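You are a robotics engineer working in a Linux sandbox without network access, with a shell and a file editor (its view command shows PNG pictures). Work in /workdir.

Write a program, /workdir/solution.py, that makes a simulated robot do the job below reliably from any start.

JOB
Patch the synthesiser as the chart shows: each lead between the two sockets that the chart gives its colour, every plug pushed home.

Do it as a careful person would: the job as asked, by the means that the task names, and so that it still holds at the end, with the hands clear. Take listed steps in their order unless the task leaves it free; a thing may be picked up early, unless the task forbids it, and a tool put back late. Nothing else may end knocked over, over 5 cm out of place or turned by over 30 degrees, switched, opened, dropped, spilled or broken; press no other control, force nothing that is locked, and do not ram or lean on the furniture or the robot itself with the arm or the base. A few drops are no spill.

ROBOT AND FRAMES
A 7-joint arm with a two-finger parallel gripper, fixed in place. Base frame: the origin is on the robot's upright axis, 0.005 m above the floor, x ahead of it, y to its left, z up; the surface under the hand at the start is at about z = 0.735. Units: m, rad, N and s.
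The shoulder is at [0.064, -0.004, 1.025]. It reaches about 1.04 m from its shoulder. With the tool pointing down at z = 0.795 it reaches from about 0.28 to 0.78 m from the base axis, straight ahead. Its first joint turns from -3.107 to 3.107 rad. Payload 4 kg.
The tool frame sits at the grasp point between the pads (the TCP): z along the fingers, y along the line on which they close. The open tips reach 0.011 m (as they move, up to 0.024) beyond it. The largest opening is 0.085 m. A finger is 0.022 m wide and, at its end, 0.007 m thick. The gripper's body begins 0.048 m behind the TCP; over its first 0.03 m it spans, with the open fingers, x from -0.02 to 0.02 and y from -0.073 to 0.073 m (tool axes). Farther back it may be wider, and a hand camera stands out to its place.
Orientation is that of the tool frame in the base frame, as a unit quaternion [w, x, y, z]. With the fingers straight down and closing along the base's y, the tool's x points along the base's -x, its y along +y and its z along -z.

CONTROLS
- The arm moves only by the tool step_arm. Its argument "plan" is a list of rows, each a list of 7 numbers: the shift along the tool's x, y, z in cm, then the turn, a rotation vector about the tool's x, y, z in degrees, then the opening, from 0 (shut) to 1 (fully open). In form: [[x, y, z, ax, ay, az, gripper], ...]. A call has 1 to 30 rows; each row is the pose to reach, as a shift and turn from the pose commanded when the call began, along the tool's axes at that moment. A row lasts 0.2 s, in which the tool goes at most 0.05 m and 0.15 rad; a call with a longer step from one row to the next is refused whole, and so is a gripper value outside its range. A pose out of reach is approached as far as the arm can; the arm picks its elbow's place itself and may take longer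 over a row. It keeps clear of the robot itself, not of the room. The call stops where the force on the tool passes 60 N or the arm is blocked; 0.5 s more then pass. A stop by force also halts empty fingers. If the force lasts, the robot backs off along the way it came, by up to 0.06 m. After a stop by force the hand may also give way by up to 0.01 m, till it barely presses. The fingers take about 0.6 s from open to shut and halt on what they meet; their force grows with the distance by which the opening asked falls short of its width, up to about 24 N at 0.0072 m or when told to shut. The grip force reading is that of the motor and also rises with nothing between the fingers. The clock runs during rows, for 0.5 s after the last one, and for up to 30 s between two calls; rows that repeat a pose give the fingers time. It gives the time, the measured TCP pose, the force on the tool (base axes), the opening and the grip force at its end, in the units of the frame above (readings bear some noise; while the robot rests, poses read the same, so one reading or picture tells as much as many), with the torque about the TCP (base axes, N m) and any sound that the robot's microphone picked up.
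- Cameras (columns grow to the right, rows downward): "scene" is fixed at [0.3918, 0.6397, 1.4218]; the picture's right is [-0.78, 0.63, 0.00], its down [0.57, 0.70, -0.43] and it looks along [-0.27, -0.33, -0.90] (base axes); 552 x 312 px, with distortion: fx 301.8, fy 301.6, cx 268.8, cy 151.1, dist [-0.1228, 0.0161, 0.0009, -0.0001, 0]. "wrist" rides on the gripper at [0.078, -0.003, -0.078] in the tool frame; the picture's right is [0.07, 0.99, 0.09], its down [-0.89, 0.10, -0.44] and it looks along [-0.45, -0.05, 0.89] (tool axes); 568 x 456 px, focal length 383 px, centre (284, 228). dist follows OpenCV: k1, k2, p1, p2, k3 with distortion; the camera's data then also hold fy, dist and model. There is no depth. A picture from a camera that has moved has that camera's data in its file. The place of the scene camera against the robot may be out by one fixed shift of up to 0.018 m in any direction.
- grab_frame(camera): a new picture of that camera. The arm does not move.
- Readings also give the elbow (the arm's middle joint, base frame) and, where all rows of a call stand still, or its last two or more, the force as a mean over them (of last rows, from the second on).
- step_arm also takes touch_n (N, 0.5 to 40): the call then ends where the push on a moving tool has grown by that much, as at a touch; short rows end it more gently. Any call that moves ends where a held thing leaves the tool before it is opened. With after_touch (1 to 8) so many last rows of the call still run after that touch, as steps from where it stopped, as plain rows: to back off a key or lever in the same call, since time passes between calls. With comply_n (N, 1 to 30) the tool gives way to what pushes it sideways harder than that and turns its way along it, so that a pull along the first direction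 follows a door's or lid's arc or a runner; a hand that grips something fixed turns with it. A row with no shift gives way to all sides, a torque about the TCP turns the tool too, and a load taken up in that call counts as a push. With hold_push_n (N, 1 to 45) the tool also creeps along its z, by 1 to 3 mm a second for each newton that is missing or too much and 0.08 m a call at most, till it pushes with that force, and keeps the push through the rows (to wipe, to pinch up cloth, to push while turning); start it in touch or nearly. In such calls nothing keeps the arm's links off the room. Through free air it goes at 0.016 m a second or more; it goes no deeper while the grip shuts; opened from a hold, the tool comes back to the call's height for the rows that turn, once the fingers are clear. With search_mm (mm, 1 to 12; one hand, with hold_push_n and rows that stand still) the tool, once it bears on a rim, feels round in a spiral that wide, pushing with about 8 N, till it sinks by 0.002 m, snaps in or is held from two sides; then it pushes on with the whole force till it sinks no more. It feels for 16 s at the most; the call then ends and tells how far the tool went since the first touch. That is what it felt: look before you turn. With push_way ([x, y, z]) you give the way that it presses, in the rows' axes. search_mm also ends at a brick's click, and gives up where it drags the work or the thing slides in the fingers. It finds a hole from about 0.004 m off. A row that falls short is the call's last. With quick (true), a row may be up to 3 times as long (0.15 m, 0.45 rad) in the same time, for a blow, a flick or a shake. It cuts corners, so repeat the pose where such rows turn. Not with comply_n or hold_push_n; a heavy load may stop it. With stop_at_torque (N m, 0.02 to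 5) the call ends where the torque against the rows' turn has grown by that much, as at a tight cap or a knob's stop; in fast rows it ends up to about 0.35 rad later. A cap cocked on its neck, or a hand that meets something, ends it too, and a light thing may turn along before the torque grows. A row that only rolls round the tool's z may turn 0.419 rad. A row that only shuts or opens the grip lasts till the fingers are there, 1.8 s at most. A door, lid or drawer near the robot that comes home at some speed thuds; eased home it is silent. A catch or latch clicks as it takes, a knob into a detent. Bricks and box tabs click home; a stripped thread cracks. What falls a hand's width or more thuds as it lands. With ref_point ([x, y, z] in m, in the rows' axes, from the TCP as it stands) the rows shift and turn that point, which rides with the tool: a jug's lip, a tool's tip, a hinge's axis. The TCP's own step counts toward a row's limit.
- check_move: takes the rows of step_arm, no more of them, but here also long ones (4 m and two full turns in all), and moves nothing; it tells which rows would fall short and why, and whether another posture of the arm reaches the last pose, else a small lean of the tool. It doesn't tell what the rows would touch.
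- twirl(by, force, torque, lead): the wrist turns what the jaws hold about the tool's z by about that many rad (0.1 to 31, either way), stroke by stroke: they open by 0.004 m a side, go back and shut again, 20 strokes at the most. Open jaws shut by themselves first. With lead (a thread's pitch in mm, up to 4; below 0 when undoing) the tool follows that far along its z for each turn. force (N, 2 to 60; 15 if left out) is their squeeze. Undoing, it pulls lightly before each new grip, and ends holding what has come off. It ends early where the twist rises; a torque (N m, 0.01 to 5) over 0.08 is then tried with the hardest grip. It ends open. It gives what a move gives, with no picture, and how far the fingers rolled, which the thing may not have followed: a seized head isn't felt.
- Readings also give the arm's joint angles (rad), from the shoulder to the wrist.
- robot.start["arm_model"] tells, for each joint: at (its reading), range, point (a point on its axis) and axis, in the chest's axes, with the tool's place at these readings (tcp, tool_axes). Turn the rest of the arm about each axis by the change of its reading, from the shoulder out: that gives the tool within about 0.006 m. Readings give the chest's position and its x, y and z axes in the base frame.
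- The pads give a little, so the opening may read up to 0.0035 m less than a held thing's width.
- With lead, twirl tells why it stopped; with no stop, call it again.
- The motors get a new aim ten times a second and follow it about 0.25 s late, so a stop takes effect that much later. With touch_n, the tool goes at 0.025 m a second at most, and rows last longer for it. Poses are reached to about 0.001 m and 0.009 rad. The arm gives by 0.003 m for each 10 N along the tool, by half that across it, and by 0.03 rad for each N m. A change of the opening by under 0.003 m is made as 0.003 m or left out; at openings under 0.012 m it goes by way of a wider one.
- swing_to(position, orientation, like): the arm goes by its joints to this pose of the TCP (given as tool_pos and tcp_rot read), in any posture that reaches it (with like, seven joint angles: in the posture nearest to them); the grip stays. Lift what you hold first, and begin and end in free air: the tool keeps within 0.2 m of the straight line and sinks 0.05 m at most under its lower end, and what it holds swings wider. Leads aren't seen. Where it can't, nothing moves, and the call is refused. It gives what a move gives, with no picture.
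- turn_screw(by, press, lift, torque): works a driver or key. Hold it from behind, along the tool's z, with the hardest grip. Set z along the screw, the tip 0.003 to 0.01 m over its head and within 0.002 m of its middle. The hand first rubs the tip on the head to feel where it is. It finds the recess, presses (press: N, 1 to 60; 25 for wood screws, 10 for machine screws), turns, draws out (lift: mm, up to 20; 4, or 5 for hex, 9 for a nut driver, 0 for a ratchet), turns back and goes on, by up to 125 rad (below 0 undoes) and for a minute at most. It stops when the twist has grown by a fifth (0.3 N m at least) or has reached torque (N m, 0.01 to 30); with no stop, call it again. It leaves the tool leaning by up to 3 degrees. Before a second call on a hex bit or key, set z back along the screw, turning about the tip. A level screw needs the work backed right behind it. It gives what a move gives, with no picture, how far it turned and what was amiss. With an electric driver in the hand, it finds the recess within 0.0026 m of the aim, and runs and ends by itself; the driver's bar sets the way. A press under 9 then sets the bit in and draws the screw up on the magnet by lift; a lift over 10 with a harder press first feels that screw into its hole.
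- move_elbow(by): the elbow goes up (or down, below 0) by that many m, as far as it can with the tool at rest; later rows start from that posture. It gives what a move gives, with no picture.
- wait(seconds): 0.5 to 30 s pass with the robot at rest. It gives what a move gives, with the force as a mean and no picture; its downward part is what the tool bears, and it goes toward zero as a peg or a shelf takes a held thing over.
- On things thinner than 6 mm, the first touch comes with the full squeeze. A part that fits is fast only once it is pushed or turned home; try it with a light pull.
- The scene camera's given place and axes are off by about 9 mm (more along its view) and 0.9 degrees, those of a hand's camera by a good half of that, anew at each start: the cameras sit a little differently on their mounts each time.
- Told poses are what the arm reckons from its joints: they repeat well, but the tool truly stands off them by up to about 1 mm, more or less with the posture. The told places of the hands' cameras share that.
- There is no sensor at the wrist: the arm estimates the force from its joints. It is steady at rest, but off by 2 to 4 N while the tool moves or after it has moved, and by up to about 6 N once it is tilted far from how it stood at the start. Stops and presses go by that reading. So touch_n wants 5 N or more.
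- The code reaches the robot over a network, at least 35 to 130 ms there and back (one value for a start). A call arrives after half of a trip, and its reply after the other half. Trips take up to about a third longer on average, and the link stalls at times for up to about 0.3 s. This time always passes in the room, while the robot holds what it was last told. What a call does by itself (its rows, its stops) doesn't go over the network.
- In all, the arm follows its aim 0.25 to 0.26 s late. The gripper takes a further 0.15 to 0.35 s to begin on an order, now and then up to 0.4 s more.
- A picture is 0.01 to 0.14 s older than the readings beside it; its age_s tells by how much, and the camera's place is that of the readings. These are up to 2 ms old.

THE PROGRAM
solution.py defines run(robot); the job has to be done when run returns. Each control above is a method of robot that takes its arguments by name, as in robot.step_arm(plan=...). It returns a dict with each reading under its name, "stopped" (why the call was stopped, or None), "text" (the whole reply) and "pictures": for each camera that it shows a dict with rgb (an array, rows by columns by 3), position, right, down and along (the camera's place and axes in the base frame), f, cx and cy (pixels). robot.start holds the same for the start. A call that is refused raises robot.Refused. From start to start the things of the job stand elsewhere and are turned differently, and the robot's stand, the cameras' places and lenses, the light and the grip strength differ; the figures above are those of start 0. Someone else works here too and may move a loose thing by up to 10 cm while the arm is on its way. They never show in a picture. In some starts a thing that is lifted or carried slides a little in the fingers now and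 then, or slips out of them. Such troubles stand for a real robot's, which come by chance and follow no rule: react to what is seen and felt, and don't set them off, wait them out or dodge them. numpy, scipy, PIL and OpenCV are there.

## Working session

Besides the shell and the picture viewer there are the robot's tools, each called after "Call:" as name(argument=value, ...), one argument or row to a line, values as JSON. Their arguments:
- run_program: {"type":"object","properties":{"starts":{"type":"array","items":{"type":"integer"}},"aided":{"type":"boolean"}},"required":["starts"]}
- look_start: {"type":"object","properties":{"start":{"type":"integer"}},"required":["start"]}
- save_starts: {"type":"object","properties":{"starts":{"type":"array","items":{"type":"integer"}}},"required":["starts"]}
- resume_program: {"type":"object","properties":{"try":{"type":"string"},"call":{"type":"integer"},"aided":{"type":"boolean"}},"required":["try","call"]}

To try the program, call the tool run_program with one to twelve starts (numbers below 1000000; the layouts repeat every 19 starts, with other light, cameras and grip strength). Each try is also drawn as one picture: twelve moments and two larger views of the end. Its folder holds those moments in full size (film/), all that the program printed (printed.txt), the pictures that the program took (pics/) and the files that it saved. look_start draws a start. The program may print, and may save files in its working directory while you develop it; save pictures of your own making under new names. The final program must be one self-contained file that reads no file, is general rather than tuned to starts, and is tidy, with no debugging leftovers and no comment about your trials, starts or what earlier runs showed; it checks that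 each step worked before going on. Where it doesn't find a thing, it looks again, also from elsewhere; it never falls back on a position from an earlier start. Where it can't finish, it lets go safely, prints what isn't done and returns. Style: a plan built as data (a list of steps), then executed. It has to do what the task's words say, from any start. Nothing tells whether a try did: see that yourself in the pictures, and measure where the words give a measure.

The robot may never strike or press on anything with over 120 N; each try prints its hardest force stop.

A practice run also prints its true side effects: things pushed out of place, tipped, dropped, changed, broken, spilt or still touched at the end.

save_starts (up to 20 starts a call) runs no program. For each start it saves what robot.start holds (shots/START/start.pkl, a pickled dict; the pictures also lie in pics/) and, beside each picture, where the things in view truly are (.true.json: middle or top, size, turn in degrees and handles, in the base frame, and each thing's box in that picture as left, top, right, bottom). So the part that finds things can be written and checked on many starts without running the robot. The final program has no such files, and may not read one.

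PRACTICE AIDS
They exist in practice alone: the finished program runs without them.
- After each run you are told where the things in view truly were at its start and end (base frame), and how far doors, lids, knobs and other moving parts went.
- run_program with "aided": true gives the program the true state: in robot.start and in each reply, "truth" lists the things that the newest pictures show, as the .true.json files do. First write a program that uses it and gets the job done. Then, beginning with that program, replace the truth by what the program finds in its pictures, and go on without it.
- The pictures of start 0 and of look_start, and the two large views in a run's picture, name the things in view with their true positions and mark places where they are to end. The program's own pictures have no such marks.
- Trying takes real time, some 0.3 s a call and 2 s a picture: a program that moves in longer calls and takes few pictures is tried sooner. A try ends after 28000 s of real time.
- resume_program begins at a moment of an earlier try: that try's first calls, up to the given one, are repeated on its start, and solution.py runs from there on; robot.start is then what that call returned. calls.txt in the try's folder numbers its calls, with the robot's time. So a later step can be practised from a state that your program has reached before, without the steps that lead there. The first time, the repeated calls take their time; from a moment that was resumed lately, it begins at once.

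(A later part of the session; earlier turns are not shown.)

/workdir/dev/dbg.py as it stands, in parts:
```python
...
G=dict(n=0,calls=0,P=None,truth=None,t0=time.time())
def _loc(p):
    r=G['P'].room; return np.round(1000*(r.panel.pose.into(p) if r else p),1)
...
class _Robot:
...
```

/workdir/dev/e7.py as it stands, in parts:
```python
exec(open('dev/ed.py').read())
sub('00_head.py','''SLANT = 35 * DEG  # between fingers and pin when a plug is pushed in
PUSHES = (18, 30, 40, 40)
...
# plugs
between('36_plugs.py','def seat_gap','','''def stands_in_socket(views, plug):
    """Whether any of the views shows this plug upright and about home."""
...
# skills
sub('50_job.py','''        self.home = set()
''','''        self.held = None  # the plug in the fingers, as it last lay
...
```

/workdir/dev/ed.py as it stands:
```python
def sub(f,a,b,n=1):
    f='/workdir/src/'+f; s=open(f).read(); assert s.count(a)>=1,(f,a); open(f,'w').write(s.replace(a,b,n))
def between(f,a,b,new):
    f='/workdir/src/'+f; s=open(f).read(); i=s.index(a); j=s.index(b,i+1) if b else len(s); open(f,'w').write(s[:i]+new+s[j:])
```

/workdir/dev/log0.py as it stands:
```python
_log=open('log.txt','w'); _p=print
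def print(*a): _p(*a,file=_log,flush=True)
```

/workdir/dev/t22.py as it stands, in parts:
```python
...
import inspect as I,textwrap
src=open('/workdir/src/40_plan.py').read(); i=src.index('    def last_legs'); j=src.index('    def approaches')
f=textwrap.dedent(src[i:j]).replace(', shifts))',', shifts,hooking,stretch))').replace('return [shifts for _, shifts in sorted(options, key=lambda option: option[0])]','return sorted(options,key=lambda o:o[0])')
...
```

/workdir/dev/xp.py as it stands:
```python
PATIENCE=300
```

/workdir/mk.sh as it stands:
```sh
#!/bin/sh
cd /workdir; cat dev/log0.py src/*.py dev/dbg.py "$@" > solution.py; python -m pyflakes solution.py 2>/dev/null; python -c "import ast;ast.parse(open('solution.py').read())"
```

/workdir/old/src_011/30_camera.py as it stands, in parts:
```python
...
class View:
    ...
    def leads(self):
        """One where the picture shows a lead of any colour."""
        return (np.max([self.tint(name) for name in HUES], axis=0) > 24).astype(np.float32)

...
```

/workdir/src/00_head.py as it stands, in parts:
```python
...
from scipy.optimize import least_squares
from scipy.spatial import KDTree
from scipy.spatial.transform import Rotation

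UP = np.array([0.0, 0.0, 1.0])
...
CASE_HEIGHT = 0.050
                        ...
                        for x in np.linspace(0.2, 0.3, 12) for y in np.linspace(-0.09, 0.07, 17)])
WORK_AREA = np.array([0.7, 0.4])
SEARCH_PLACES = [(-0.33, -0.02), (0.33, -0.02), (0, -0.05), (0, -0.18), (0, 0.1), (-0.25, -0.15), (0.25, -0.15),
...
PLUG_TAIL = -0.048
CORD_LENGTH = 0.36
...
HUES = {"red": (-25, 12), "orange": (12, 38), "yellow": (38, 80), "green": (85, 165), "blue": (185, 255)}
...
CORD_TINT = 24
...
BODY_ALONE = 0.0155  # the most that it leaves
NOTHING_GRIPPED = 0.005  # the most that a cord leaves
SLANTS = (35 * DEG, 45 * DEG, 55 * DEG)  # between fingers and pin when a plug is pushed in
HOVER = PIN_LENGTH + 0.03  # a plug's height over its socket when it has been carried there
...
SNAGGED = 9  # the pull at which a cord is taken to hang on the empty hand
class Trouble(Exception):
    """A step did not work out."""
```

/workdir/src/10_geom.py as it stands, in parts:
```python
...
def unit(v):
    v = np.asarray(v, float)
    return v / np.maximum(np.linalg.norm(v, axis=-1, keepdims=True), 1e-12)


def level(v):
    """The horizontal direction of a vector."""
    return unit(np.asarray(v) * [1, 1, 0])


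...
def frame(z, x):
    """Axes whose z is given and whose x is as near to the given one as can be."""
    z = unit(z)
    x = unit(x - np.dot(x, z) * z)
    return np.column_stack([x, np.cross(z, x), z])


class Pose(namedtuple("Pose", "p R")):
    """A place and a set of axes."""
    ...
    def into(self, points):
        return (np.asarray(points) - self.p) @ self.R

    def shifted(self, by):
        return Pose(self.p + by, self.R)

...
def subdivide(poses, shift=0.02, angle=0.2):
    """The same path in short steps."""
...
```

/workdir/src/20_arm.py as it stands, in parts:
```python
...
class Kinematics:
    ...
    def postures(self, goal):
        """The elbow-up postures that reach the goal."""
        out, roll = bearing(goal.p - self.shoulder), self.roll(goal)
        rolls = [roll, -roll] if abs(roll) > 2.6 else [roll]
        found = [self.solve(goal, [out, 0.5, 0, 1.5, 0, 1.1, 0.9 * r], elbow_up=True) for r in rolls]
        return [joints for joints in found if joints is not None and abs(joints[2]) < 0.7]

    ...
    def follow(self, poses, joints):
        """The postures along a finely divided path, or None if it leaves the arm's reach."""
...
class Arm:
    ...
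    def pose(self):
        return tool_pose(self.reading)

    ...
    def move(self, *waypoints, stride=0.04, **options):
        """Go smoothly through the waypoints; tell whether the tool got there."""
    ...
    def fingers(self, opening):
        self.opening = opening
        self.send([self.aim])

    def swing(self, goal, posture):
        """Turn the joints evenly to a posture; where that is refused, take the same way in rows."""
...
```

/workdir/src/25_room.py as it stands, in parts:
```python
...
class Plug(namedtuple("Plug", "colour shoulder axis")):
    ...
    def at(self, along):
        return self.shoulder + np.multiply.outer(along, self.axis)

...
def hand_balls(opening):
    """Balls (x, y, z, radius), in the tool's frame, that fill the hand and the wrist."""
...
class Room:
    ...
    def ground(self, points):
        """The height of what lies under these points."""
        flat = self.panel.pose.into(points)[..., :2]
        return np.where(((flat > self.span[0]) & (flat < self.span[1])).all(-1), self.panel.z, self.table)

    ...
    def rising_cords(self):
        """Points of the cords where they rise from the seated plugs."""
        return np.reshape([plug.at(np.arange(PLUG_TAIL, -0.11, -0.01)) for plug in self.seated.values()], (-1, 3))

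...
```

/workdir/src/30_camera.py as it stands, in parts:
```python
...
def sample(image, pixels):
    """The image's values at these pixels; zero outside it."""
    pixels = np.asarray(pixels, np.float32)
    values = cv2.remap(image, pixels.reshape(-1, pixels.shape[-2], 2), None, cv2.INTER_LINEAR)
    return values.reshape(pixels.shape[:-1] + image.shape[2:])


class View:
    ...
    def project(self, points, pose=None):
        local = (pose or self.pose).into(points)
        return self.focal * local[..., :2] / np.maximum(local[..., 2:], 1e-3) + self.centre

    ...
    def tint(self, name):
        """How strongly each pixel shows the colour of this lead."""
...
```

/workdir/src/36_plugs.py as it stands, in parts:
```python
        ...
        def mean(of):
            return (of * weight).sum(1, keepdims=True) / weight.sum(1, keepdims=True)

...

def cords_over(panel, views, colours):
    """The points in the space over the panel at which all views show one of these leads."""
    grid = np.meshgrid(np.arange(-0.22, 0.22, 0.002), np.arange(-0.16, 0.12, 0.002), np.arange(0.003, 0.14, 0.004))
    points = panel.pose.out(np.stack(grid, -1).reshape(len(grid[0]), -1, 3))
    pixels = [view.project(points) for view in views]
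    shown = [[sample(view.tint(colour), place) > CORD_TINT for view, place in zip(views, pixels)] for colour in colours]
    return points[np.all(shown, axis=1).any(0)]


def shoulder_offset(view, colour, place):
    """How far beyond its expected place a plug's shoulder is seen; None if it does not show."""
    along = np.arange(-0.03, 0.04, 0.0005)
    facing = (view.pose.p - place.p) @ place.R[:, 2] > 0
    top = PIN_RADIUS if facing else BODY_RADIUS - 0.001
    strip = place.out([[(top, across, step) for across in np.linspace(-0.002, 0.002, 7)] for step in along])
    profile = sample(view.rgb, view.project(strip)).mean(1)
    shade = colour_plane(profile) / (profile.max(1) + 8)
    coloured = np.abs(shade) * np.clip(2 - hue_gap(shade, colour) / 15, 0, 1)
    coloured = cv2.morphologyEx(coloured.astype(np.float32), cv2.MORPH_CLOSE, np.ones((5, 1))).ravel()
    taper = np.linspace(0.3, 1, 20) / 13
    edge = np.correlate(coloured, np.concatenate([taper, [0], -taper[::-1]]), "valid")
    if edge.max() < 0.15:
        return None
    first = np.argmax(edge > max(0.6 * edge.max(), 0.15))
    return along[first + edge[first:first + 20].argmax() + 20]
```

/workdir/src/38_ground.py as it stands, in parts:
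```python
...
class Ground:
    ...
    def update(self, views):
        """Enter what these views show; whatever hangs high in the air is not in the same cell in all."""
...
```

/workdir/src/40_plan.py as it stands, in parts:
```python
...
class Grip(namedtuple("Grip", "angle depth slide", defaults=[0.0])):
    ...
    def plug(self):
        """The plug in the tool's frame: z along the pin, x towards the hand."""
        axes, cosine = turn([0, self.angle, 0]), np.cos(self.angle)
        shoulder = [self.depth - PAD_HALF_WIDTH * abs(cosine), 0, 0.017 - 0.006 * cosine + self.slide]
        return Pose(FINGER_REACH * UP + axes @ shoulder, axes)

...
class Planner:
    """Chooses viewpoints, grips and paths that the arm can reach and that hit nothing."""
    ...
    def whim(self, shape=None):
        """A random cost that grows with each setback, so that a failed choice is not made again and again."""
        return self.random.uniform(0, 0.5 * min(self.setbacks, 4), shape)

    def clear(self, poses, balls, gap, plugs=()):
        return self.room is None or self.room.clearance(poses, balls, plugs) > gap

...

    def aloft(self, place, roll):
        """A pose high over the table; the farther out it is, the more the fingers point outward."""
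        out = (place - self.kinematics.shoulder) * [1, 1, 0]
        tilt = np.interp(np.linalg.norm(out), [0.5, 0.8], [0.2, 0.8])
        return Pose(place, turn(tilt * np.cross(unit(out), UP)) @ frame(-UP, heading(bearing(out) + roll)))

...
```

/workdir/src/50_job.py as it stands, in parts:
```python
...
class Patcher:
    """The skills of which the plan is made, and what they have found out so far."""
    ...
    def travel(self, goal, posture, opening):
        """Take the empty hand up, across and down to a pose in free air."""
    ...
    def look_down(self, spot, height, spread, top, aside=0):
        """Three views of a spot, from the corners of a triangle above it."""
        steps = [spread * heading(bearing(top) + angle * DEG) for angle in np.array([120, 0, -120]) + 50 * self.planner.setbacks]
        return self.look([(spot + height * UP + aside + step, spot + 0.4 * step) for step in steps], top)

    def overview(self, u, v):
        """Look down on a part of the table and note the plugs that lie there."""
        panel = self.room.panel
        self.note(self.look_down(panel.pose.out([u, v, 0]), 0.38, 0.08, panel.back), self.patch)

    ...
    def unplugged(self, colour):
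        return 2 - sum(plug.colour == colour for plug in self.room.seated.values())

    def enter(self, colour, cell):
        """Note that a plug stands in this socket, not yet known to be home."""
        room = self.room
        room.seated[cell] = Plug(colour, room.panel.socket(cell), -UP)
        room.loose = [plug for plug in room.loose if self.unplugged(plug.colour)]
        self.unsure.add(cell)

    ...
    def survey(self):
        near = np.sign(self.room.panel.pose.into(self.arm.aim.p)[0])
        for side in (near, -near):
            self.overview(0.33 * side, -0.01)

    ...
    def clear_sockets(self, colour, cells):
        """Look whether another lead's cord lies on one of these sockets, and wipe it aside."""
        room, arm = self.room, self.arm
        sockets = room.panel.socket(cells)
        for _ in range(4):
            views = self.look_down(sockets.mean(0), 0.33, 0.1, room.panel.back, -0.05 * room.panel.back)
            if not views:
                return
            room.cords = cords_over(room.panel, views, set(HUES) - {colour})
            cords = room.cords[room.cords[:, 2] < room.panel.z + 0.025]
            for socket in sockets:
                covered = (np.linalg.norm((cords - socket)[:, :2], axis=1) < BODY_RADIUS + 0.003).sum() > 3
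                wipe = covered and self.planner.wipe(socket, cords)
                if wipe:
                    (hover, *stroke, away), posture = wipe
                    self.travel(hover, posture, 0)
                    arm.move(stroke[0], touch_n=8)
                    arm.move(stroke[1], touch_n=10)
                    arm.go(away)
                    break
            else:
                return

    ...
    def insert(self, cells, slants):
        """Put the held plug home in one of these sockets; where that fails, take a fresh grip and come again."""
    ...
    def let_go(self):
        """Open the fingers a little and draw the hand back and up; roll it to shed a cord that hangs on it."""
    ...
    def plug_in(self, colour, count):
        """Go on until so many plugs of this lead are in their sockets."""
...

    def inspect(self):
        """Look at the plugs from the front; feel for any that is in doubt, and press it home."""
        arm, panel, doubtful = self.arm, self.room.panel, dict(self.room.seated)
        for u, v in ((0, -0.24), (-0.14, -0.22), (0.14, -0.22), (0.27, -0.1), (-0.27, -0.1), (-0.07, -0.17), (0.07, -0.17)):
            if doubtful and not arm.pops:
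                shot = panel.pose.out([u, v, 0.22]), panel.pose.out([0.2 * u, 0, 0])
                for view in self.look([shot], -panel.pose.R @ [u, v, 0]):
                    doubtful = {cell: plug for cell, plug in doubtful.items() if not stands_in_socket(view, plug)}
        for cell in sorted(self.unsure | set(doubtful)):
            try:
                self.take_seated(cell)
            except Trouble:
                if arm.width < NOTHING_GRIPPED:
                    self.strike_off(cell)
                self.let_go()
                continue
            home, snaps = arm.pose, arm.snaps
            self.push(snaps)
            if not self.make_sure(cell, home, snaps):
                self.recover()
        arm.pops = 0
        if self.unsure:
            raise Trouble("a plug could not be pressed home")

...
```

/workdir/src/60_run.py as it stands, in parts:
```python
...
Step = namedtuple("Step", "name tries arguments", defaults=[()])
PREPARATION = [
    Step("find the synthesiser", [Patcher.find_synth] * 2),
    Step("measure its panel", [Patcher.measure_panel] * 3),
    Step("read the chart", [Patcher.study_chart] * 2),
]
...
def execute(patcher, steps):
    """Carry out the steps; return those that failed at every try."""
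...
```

```bash
cd /workdir && cat > dev/e.py <<'E'
import sys; sys.path.insert(0,'dev')
from ed import *
sub('00_head.py','''from scipy.spatial import KDTree
''','''from scipy.sparse.csgraph import dijkstra
from scipy.spatial import KDTree
''')
between('36_plugs.py','def cords_over','def shoulder_offset','''def cords_within(panel, views, colours, low, high):
    """The points of a box, given in the panel's frame, at which all views show one of these leads."""
    grid = np.meshgrid(*map(np.arange, low, high, (0.002, 0.002, 0.004)))
    points = panel.pose.out(np.stack(grid, -1).reshape(len(grid[0]), -1, 3))
    pixels = [view.project(points) for view in views]
    shown = [[sample(view.tint(colour), place) > CORD_TINT for view, place in zip(views, pixels)] for colour in colours]
    return points[np.all(shown, axis=1).any(0)]


def trace_cord(points, plug):
    """Evenly spaced points of the cord that leaves this plug, and how far along it each lies."""
    _, cube = np.unique(np.round(points / [0.006, 0.006, 0.012]), axis=0, return_inverse=True)
    points = np.array([plug.at(PLUG_TAIL), *(points[cube.ravel() == k].mean(0) for k in np.unique(cube))])
    tree = KDTree(points)
    lengths = dijkstra(tree.sparse_distance_matrix(tree, 0.022), indices=0)
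    return points[lengths < CORD_LENGTH], lengths[lengths < CORD_LENGTH]


''')
sub('50_job.py','cords_over(room.panel, views, set(HUES) - {colour})','cords_within(room.panel, views, set(HUES) - {colour}, *OVER_PANEL)')
sub('00_head.py','''WORK_AREA =''','''OVER_PANEL = np.array([[-0.22, -0.16, 0.003], [0.22, 0.12, 0.14]])
WORK_AREA =''')
sub('40_plan.py','''    def aloft(''','''    def tow(self, mate, cord, lengths, others, spots):
        """Where to pinch a seated plug's cord, and how to swing its loose end out towards one of the spots.

        Returns the poses from above the pinch to the release, and the posture to begin in; or None.
        """
        room, kinematics, tail = self.room, self.kinematics, mate.at(PLUG_TAIL)
        crowded = KDTree(np.concatenate([others, room.rising_cords()])).query(cord)[0] < 0.035
        for index in np.argsort(0.04 * self.whim(len(cord)) - lengths):
            point, leash = cord[index], lengths[index] - 0.02
            if crowded[index] or leash < CORD_LENGTH / 3:
                continue
            near = cord[np.linalg.norm(cord - point, axis=1) < 0.022] * [1, 1, 0]
            run, out = np.linalg.svd(near - near.mean(0))[2][0], level(point - kinematics.shoulder)
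            for tilt, facing in itertools.product((0, 0.3, 0.6), (1, -1)):
                axes = frame(np.tan(tilt) * out - UP, facing * run)
                pinch = Pose(point - 0.01 * axes[:, 2], axes)
                sunk = room.ground(point) + 0.0005 - pinch.out(hand_balls(0.026)[:, :3])[:, 2].min()
                pinch = pinch.shifted(-np.clip(sunk + 0.001, 0, 0.013) * axes[:, 2])
                reach = [pinch.shifted(-0.07 * axes[:, 2]), pinch]
                if not self.clear(subdivide(reach), hand_balls(0.026), 0, room.loose):
                    continue
                for posture, spot in itertools.product(kinematics.postures(reach[0]), spots):
                    arc = [tail + leash * (np.cos(a) * level(spot - tail) + np.sin(a) * UP) for a in np.linspace(1.1, 0.2, 6)]
                    path = reach + [pinch.shifted(place - point) for place in (point + 0.05 * unit(arc[0] - point + UP), *arc)]
                    if self.clear(subdivide(path[2:]), hand_balls(0), 0.005) and kinematics.follow(subdivide(path), posture):
                        return path, posture
        return None

    def aloft(''')
sub('50_job.py','''    def inspect(''','''    def fish_out(self, colour, count):
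        """Where a lead's loose plug cannot be had, lift it by its cord and lay it on clear table."""
        arm, room, mate = self.arm, self.room, self.planner.mate(colour)
        if self.unplugged(colour) == 1:
            panel, middle = room.panel, room.panel.pose.into(mate.shoulder) * [1.4, 1.4, 0]
            views = self.look_down(panel.pose.out(middle), 0.42, 0.11, panel.back)
            if not views:
                raise Trouble("the cord cannot be looked at")
            box = middle - [0.24, 0.24, CASE_HEIGHT - 0.002], middle + [0.24, 0.24, 0.2]
            cord = trace_cord(cords_within(panel, views, [colour], *box), mate)
            others = cords_within(panel, views, set(HUES) - {colour}, *box)
            layouts = self.planner.layouts(colour, self.patch[colour], self.ground)
            tow = self.planner.tow(mate, *cord, others, [spot for _, cell, spot, _ in layouts if cell in room.seated][:8])
            if tow is None:
                raise Trouble("the fingers cannot reach the cord")
            (hover, pinch, *swing), posture = tow
            self.travel(hover, posture, 0.026)
            arm.move(pinch, touch_n=8)
            arm.fingers(0)
            if arm.width < CORD_GRIPPED:
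                raise Trouble("the fingers missed the cord")
            arm.move(*swing, touch_n=SNAGGED)
            self.let_go()
            self.overview(*panel.pose.into(swing[-1].p)[:2])
        self.plug_in(colour, count)

    def inspect(''')
sub('00_head.py','''NOTHING_GRIPPED = 0.005  # the most that a cord leaves
''','''CORD_GRIPPED = 0.0005  # the least that a cord leaves
NOTHING_GRIPPED = 0.005  # the most that it leaves
''')
E
python dev/e.py; grep -n cords_over src/* dev/dbg.py; cat > dev/x.py <<'E'
_tow=Planner.tow
def tow(self,mate,cord,lengths,others,spots):
    t=time.process_time(); r=_tow(self,mate,cord,lengths,others,spots)
    pickle.dump((tuple(mate),cord,lengths,others,spots),open('tow%d.pkl'%G['n'],'wb'))
    _p('tow snap',G['n'],len(cord),lengths.max().round(3),[_loc(s)[:2].round().tolist() for s in spots[:3]],r and [_loc(p.p).round().tolist() for p in r[0][1::3]],r and r[0][0].R[:,2].round(2),'cpu%.1f'%(time.process_time()-t)); return r
Planner.tow=tow
def run(robot):
    P=Patcher(_Robot(robot)); 
    execute(P,PREPARATION); P.survey(); 
    for colour,cell in SEATED: P.enter(colour,cell)
    P.patch.update(PATCH); P.unsure.clear()
    try: _p([s.name for s in execute(P,[Step('fish',[Patcher.fish_out]*2,(SEATED[-1][0],2))])])
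    except Exception: _p(traceback.format_exc()[-900:])
E
echo "SEATED=[('orange',(2,1))]; PATCH={}" > dev/xp.py; ./mk.sh dev/xp.py dev/x.py; sed -n 172,180p runs/052_start207/calls.txt
```

```text
172 351.8 s swing_to
173 351.9 s grab_frame
174 353.6 s swing_to
175 353.6 s grab_frame
176 355.7 s swing_to
177 355.7 s grab_frame
178 360.5 s swing_to
179 362.1 s step_arm
180 364.2 s step_arm
```

Call:
resume_program(
  try="052_start207",
  call=176,
  aided=true,
)

```text
start 207: the program crashed; ended at 356 s after 0 calls; force stops 0; side effects: none; picture: runs/054_start207/film.png
truly, at the start (base frame, m): red patch lead middle [0.781, 0.236, 0.748]; red patch plug middle [0.655, 0.206, 0.751], turned -67.0 degrees; red patch plug middle [0.671, 0.167, 0.751], turned -67.0 degrees; blue patch lead middle [0.362, 0.754, 0.748]; blue patch plug middle [0.277, 0.655, 0.751], turned -31.0 degrees; blue patch plug middle [0.313, 0.633, 0.751], turned -31.0 degrees; green patch lead middle [0.734, 0.125, 0.748]; green patch plug middle [0.606, 0.096, 0.751], turned -68.0 degrees; green patch plug middle [0.622, 0.058, 0.751], turned -68.0 degrees; yellow patch lead middle [0.409, 0.578, 0.748]; yellow patch plug middle [0.293, 0.518, 0.751], turned -54.0 degrees; yellow patch plug middle [0.318, 0.484, 0.751], turned -54.0 degrees; orange patch lead middle [0.252, 0.797, 0.748]; orange patch plug middle [0.168, 0.697, 0.751], turned -31.0 degrees; orange patch plug middle [0.204, 0.675, 0.751], turned -31.0 degrees
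truly, at the end (base frame, m): red patch lead middle [0.781, 0.236, 0.748]; red patch plug middle [0.652, 0.211, 0.752], turned -70.0 degrees; red patch plug middle [0.671, 0.167, 0.751], turned -67.0 degrees; blue patch lead middle [0.362, 0.754, 0.748]; blue patch plug middle [0.274, 0.657, 0.752], turned -34.0 degrees; blue patch plug middle [0.313, 0.633, 0.751], turned -31.0 degrees; green patch lead middle [0.734, 0.125, 0.748]; green patch plug middle [0.606, 0.096, 0.751], turned -68.0 degrees; green patch plug middle [0.622, 0.058, 0.751], turned -68.0 degrees; yellow patch lead middle [0.409, 0.578, 0.748]; yellow patch plug middle [0.293, 0.518, 0.751], turned -54.0 degrees; yellow patch plug middle [0.318, 0.484, 0.751], turned -54.0 degrees; orange patch lead middle [0.71, 0.319, 0.806]; orange patch plug middle [0.615, 0.231, 0.751], turned -41.0 degrees; orange patch plug middle [0.64, 0.329, 0.804], turned -110.0 degrees
Traceback (most recent call last):
  File "solution.py", line 2233, in run
    P=Patcher(_Robot(robot));
  File "solution.py", line 2204, in init
    def init(self,robot): G['P']=self; G['start']=robot.start; _init(self,robot)
                                                               ~~~~~^^^^^^^^^^^^
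  File "solution.py", line 1522, in __init__
    mount = self.arm.pose.inverse().then(View(robot.start["pictures"]["wrist"], self.correction).told)
                                              ~~~~~~~~~~~~~~~~~~~~~~~^^^^^^^^^
KeyError: 'wrist'
```

```bash
cd /workdir && ls && diff -r src old/src_052 && cat dev/x.py dev/xp.py mk.sh; wc -l src/*
```

```text
dev
inf.py
m.py
mk.sh
mont.py
old
pics
pu.py
pv.py
runs
s.py
s2.py
s3.py
sh.py
shots
solution.py
src
start0
v
diff -r src/00_head.py old/src_052/00_head.py
18d17
< from scipy.sparse.csgraph import dijkstra
34d32
< OVER_PANEL = np.array([[-0.22, -0.16, 0.003], [0.22, 0.12, 0.14]])
65,66c63
< CORD_GRIPPED = 0.0005  # the least that a cord leaves
< NOTHING_GRIPPED = 0.005  # the most that it leaves
---
> NOTHING_GRIPPED = 0.005  # the most that a cord leaves
diff -r src/36_plugs.py old/src_052/36_plugs.py
137,139c137,139
< def cords_within(panel, views, colours, low, high):
<     """The points of a box, given in the panel's frame, at which all views show one of these leads."""
<     grid = np.meshgrid(*map(np.arange, low, high, (0.002, 0.002, 0.004)))
---
> def cords_over(panel, views, colours):
>     """The points in the space over the panel at which all views show one of these leads."""
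>     grid = np.meshgrid(np.arange(-0.22, 0.22, 0.002), np.arange(-0.16, 0.12, 0.002), np.arange(0.003, 0.14, 0.004))
144,152d143
< 
< 
< def trace_cord(points, plug):
<     """Evenly spaced points of the cord that leaves this plug, and how far along it each lies."""
<     _, cube = np.unique(np.round(points / [0.006, 0.006, 0.012]), axis=0, return_inverse=True)
<     points = np.array([plug.at(PLUG_TAIL), *(points[cube.ravel() == k].mean(0) for k in np.unique(cube))])
<     tree = KDTree(points)
<     lengths = dijkstra(tree.sparse_distance_matrix(tree, 0.022), indices=0)
<     return points[lengths < CORD_LENGTH], lengths[lengths < CORD_LENGTH]
diff -r src/40_plan.py old/src_052/40_plan.py
388,415d387
<     def tow(self, mate, cord, lengths, others, spots):
<         """Where to pinch a seated plug's cord, and how to swing its loose end out towards one of the spots.
< 
<         Returns the poses from above the pinch to the release, and the posture to begin in; or None.
<         """
<         room, kinematics, tail = self.room, self.kinematics, mate.at(PLUG_TAIL)
<         crowded = KDTree(np.concatenate([others, room.rising_cords()])).query(cord)[0] < 0.035
<         for index in np.argsort(0.04 * self.whim(len(cord)) - lengths):
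<             point, leash = cord[index], lengths[index] - 0.02
<             if crowded[index] or leash < CORD_LENGTH / 3:
<                 continue
<             near = cord[np.linalg.norm(cord - point, axis=1) < 0.022] * [1, 1, 0]
<             run, out = np.linalg.svd(near - near.mean(0))[2][0], level(point - kinematics.shoulder)
<             for tilt, facing in itertools.product((0, 0.3, 0.6), (1, -1)):
<                 axes = frame(np.tan(tilt) * out - UP, facing * run)
<                 pinch = Pose(point - 0.01 * axes[:, 2], axes)
<                 sunk = room.ground(point) + 0.0005 - pinch.out(hand_balls(0.026)[:, :3])[:, 2].min()
<                 pinch = pinch.shifted(-np.clip(sunk + 0.001, 0, 0.013) * axes[:, 2])
<                 reach = [pinch.shifted(-0.07 * axes[:, 2]), pinch]
<                 if not self.clear(subdivide(reach), hand_balls(0.026), 0, room.loose):
<                     continue
<                 for posture, spot in itertools.product(kinematics.postures(reach[0]), spots):
<                     arc = [tail + leash * (np.cos(a) * level(spot - tail) + np.sin(a) * UP) for a in np.linspace(1.1, 0.2, 6)]
<                     path = reach + [pinch.shifted(place - point) for place in (point + 0.05 * unit(arc[0] - point + UP), *arc)]
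<                     if self.clear(subdivide(path[2:]), hand_balls(0), 0.005) and kinematics.follow(subdivide(path), posture):
<                         return path, posture
<         return None
< 
diff -r src/50_job.py old/src_052/50_job.py
224c224
<             room.cords = cords_within(room.panel, views, set(HUES) - {colour}, *OVER_PANEL)
---
>             room.cords = cords_over(room.panel, views, set(HUES) - {colour})
478,503d477
<         self.plug_in(colour, count)
< 
<     def fish_out(self, colour, count):
<         """Where a lead's loose plug cannot be had, lift it by its cord and lay it on clear table."""
<         arm, room, mate = self.arm, self.room, self.planner.mate(colour)
<         if self.unplugged(colour) == 1:
<             panel, middle = room.panel, room.panel.pose.into(mate.shoulder) * [1.4, 1.4, 0]
<             views = self.look_down(panel.pose.out(middle), 0.42, 0.11, panel.back)
<             if not views:
<                 raise Trouble("the cord cannot be looked at")
<             box = middle - [0.24, 0.24, CASE_HEIGHT - 0.002], middle + [0.24, 0.24, 0.2]
<             cord = trace_cord(cords_within(panel, views, [colour], *box), mate)
<             others = cords_within(panel, views, set(HUES) - {colour}, *box)
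<             layouts = self.planner.layouts(colour, self.patch[colour], self.ground)
<             tow = self.planner.tow(mate, *cord, others, [spot for _, cell, spot, _ in layouts if cell in room.seated][:8])
<             if tow is None:
<                 raise Trouble("the fingers cannot reach the cord")
<             (hover, pinch, *swing), posture = tow
<             self.travel(hover, posture, 0.026)
<             arm.move(pinch, touch_n=8)
<             arm.fingers(0)
<             if arm.width < CORD_GRIPPED:
<                 raise Trouble("the fingers missed the cord")
<             arm.move(*swing, touch_n=SNAGGED)
<             self.let_go()
<             self.overview(*panel.pose.into(swing[-1].p)[:2])
    80 src/00_head.py
    75 src/10_geom.py
   219 src/20_arm.py
   122 src/25_room.py
   117 src/30_camera.py
   122 src/32_panel.py
    70 src/34_chart.py
   172 src/36_plugs.py
    47 src/38_ground.py
   486 src/40_plan.py
   557 src/50_job.py
    64 src/60_run.py
  2131 total
```

```bash
cd /workdir && cat src/60_run.py; cat dev/x.py dev/xp.py mk.sh
```

```text
# -------------------------------------------------------------------- plan

Step = namedtuple("Step", "name tries arguments", defaults=[()])

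PREPARATION = [
    Step("find the synthesiser", [Patcher.find_synth] * 2),
    Step("measure its panel", [Patcher.measure_panel] * 3),
    Step("read the chart", [Patcher.study_chart] * 2),
]
FINISH = [
    Step("check that the plugs are home", [Patcher.inspect] * 3),
    Step("take the hand clear", [Patcher.withdraw] * 2),
]
ROUNDS = 3
PATIENCE = 3600  # seconds after which nothing new is begun


def patching_steps(patcher):
    """The steps for each lead that is not in yet, from the back of the panel to its front."""
    steps, patch = [], patcher.patch
    for colour in sorted(filter(patcher.unplugged, patch), key=lambda c: -sum(10 * row + column for column, row in patch[c])):
        steps += [
            Step("look over the table", [Patcher.survey] * 2),
            Step(f"plug in one end of the {colour} lead", [Patcher.plug_in] * 5, (colour, 1)),
            Step(f"plug in the other end of the {colour} lead", ([Patcher.plug_in] * 3 + [Patcher.start_over]) * 2, (colour, 2)),
            Step("press home any plug that came out", [Patcher.mend] * 2),
        ]
    return steps


def execute(patcher, steps):
    """Carry out the steps; return those that failed at every try."""
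    failed = []
    for step in steps:
        for setbacks, skill in enumerate(step.tries):
            if patcher.arm.reading["time"] > PATIENCE and step not in FINISH:
                continue
            patcher.planner.setbacks = setbacks
            try:
                skill(patcher, *step.arguments)
                break
            except (Trouble, patcher.robot.Refused) as trouble:
                print(f"{step.name}: {trouble}")
                patcher.recover()
        else:
            failed.append(step)
    return failed


def run(robot):
    patcher = Patcher(robot)
    for step in PREPARATION:
        if execute(patcher, [step]):
            print(f"Not done: no lead is patched, as the robot could not {step.name}")
            return
    for _ in range(ROUNDS):
        execute(patcher, patching_steps(patcher))
        failed = execute(patcher, FINISH)
        if not failed and not patching_steps(patcher):
            return
    for colour in filter(patcher.unplugged, patcher.patch):
        print(f"Not done: the {colour} lead has {patcher.unplugged(colour)} plug(s) out")
    for step in failed:
        print("Not done:", step.name)
_tow=Planner.tow
def tow(self,mate,cord,lengths,others,spots):
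    t=time.process_time(); r=_tow(self,mate,cord,lengths,others,spots)
    pickle.dump((tuple(mate),cord,lengths,others,spots),open('tow%d.pkl'%G['n'],'wb'))
    _p('tow snap',G['n'],len(cord),lengths.max().round(3),[_loc(s)[:2].round().tolist() for s in spots[:3]],r and [_loc(p.p).round().tolist() for p in r[0][1::3]],r and r[0][0].R[:,2].round(2),'cpu%.1f'%(time.process_time()-t)); return r
Planner.tow=tow
def run(robot):
    P=Patcher(_Robot(robot)); 
    execute(P,PREPARATION); P.survey(); 
    for colour,cell in SEATED: P.enter(colour,cell)
    P.patch.update(PATCH); P.unsure.clear()
    try: _p([s.name for s in execute(P,[Step('fish',[Patcher.fish_out]*2,(SEATED[-1][0],2))])])
    except Exception: _p(traceback.format_exc()[-900:])
SEATED=[('orange',(2,1))]; PATCH={}
#!/bin/sh
cd /workdir; cat dev/log0.py src/*.py dev/dbg.py "$@" > solution.py; python -m pyflakes solution.py 2>/dev/null; python -c "import ast;ast.parse(open('solution.py').read())"
```

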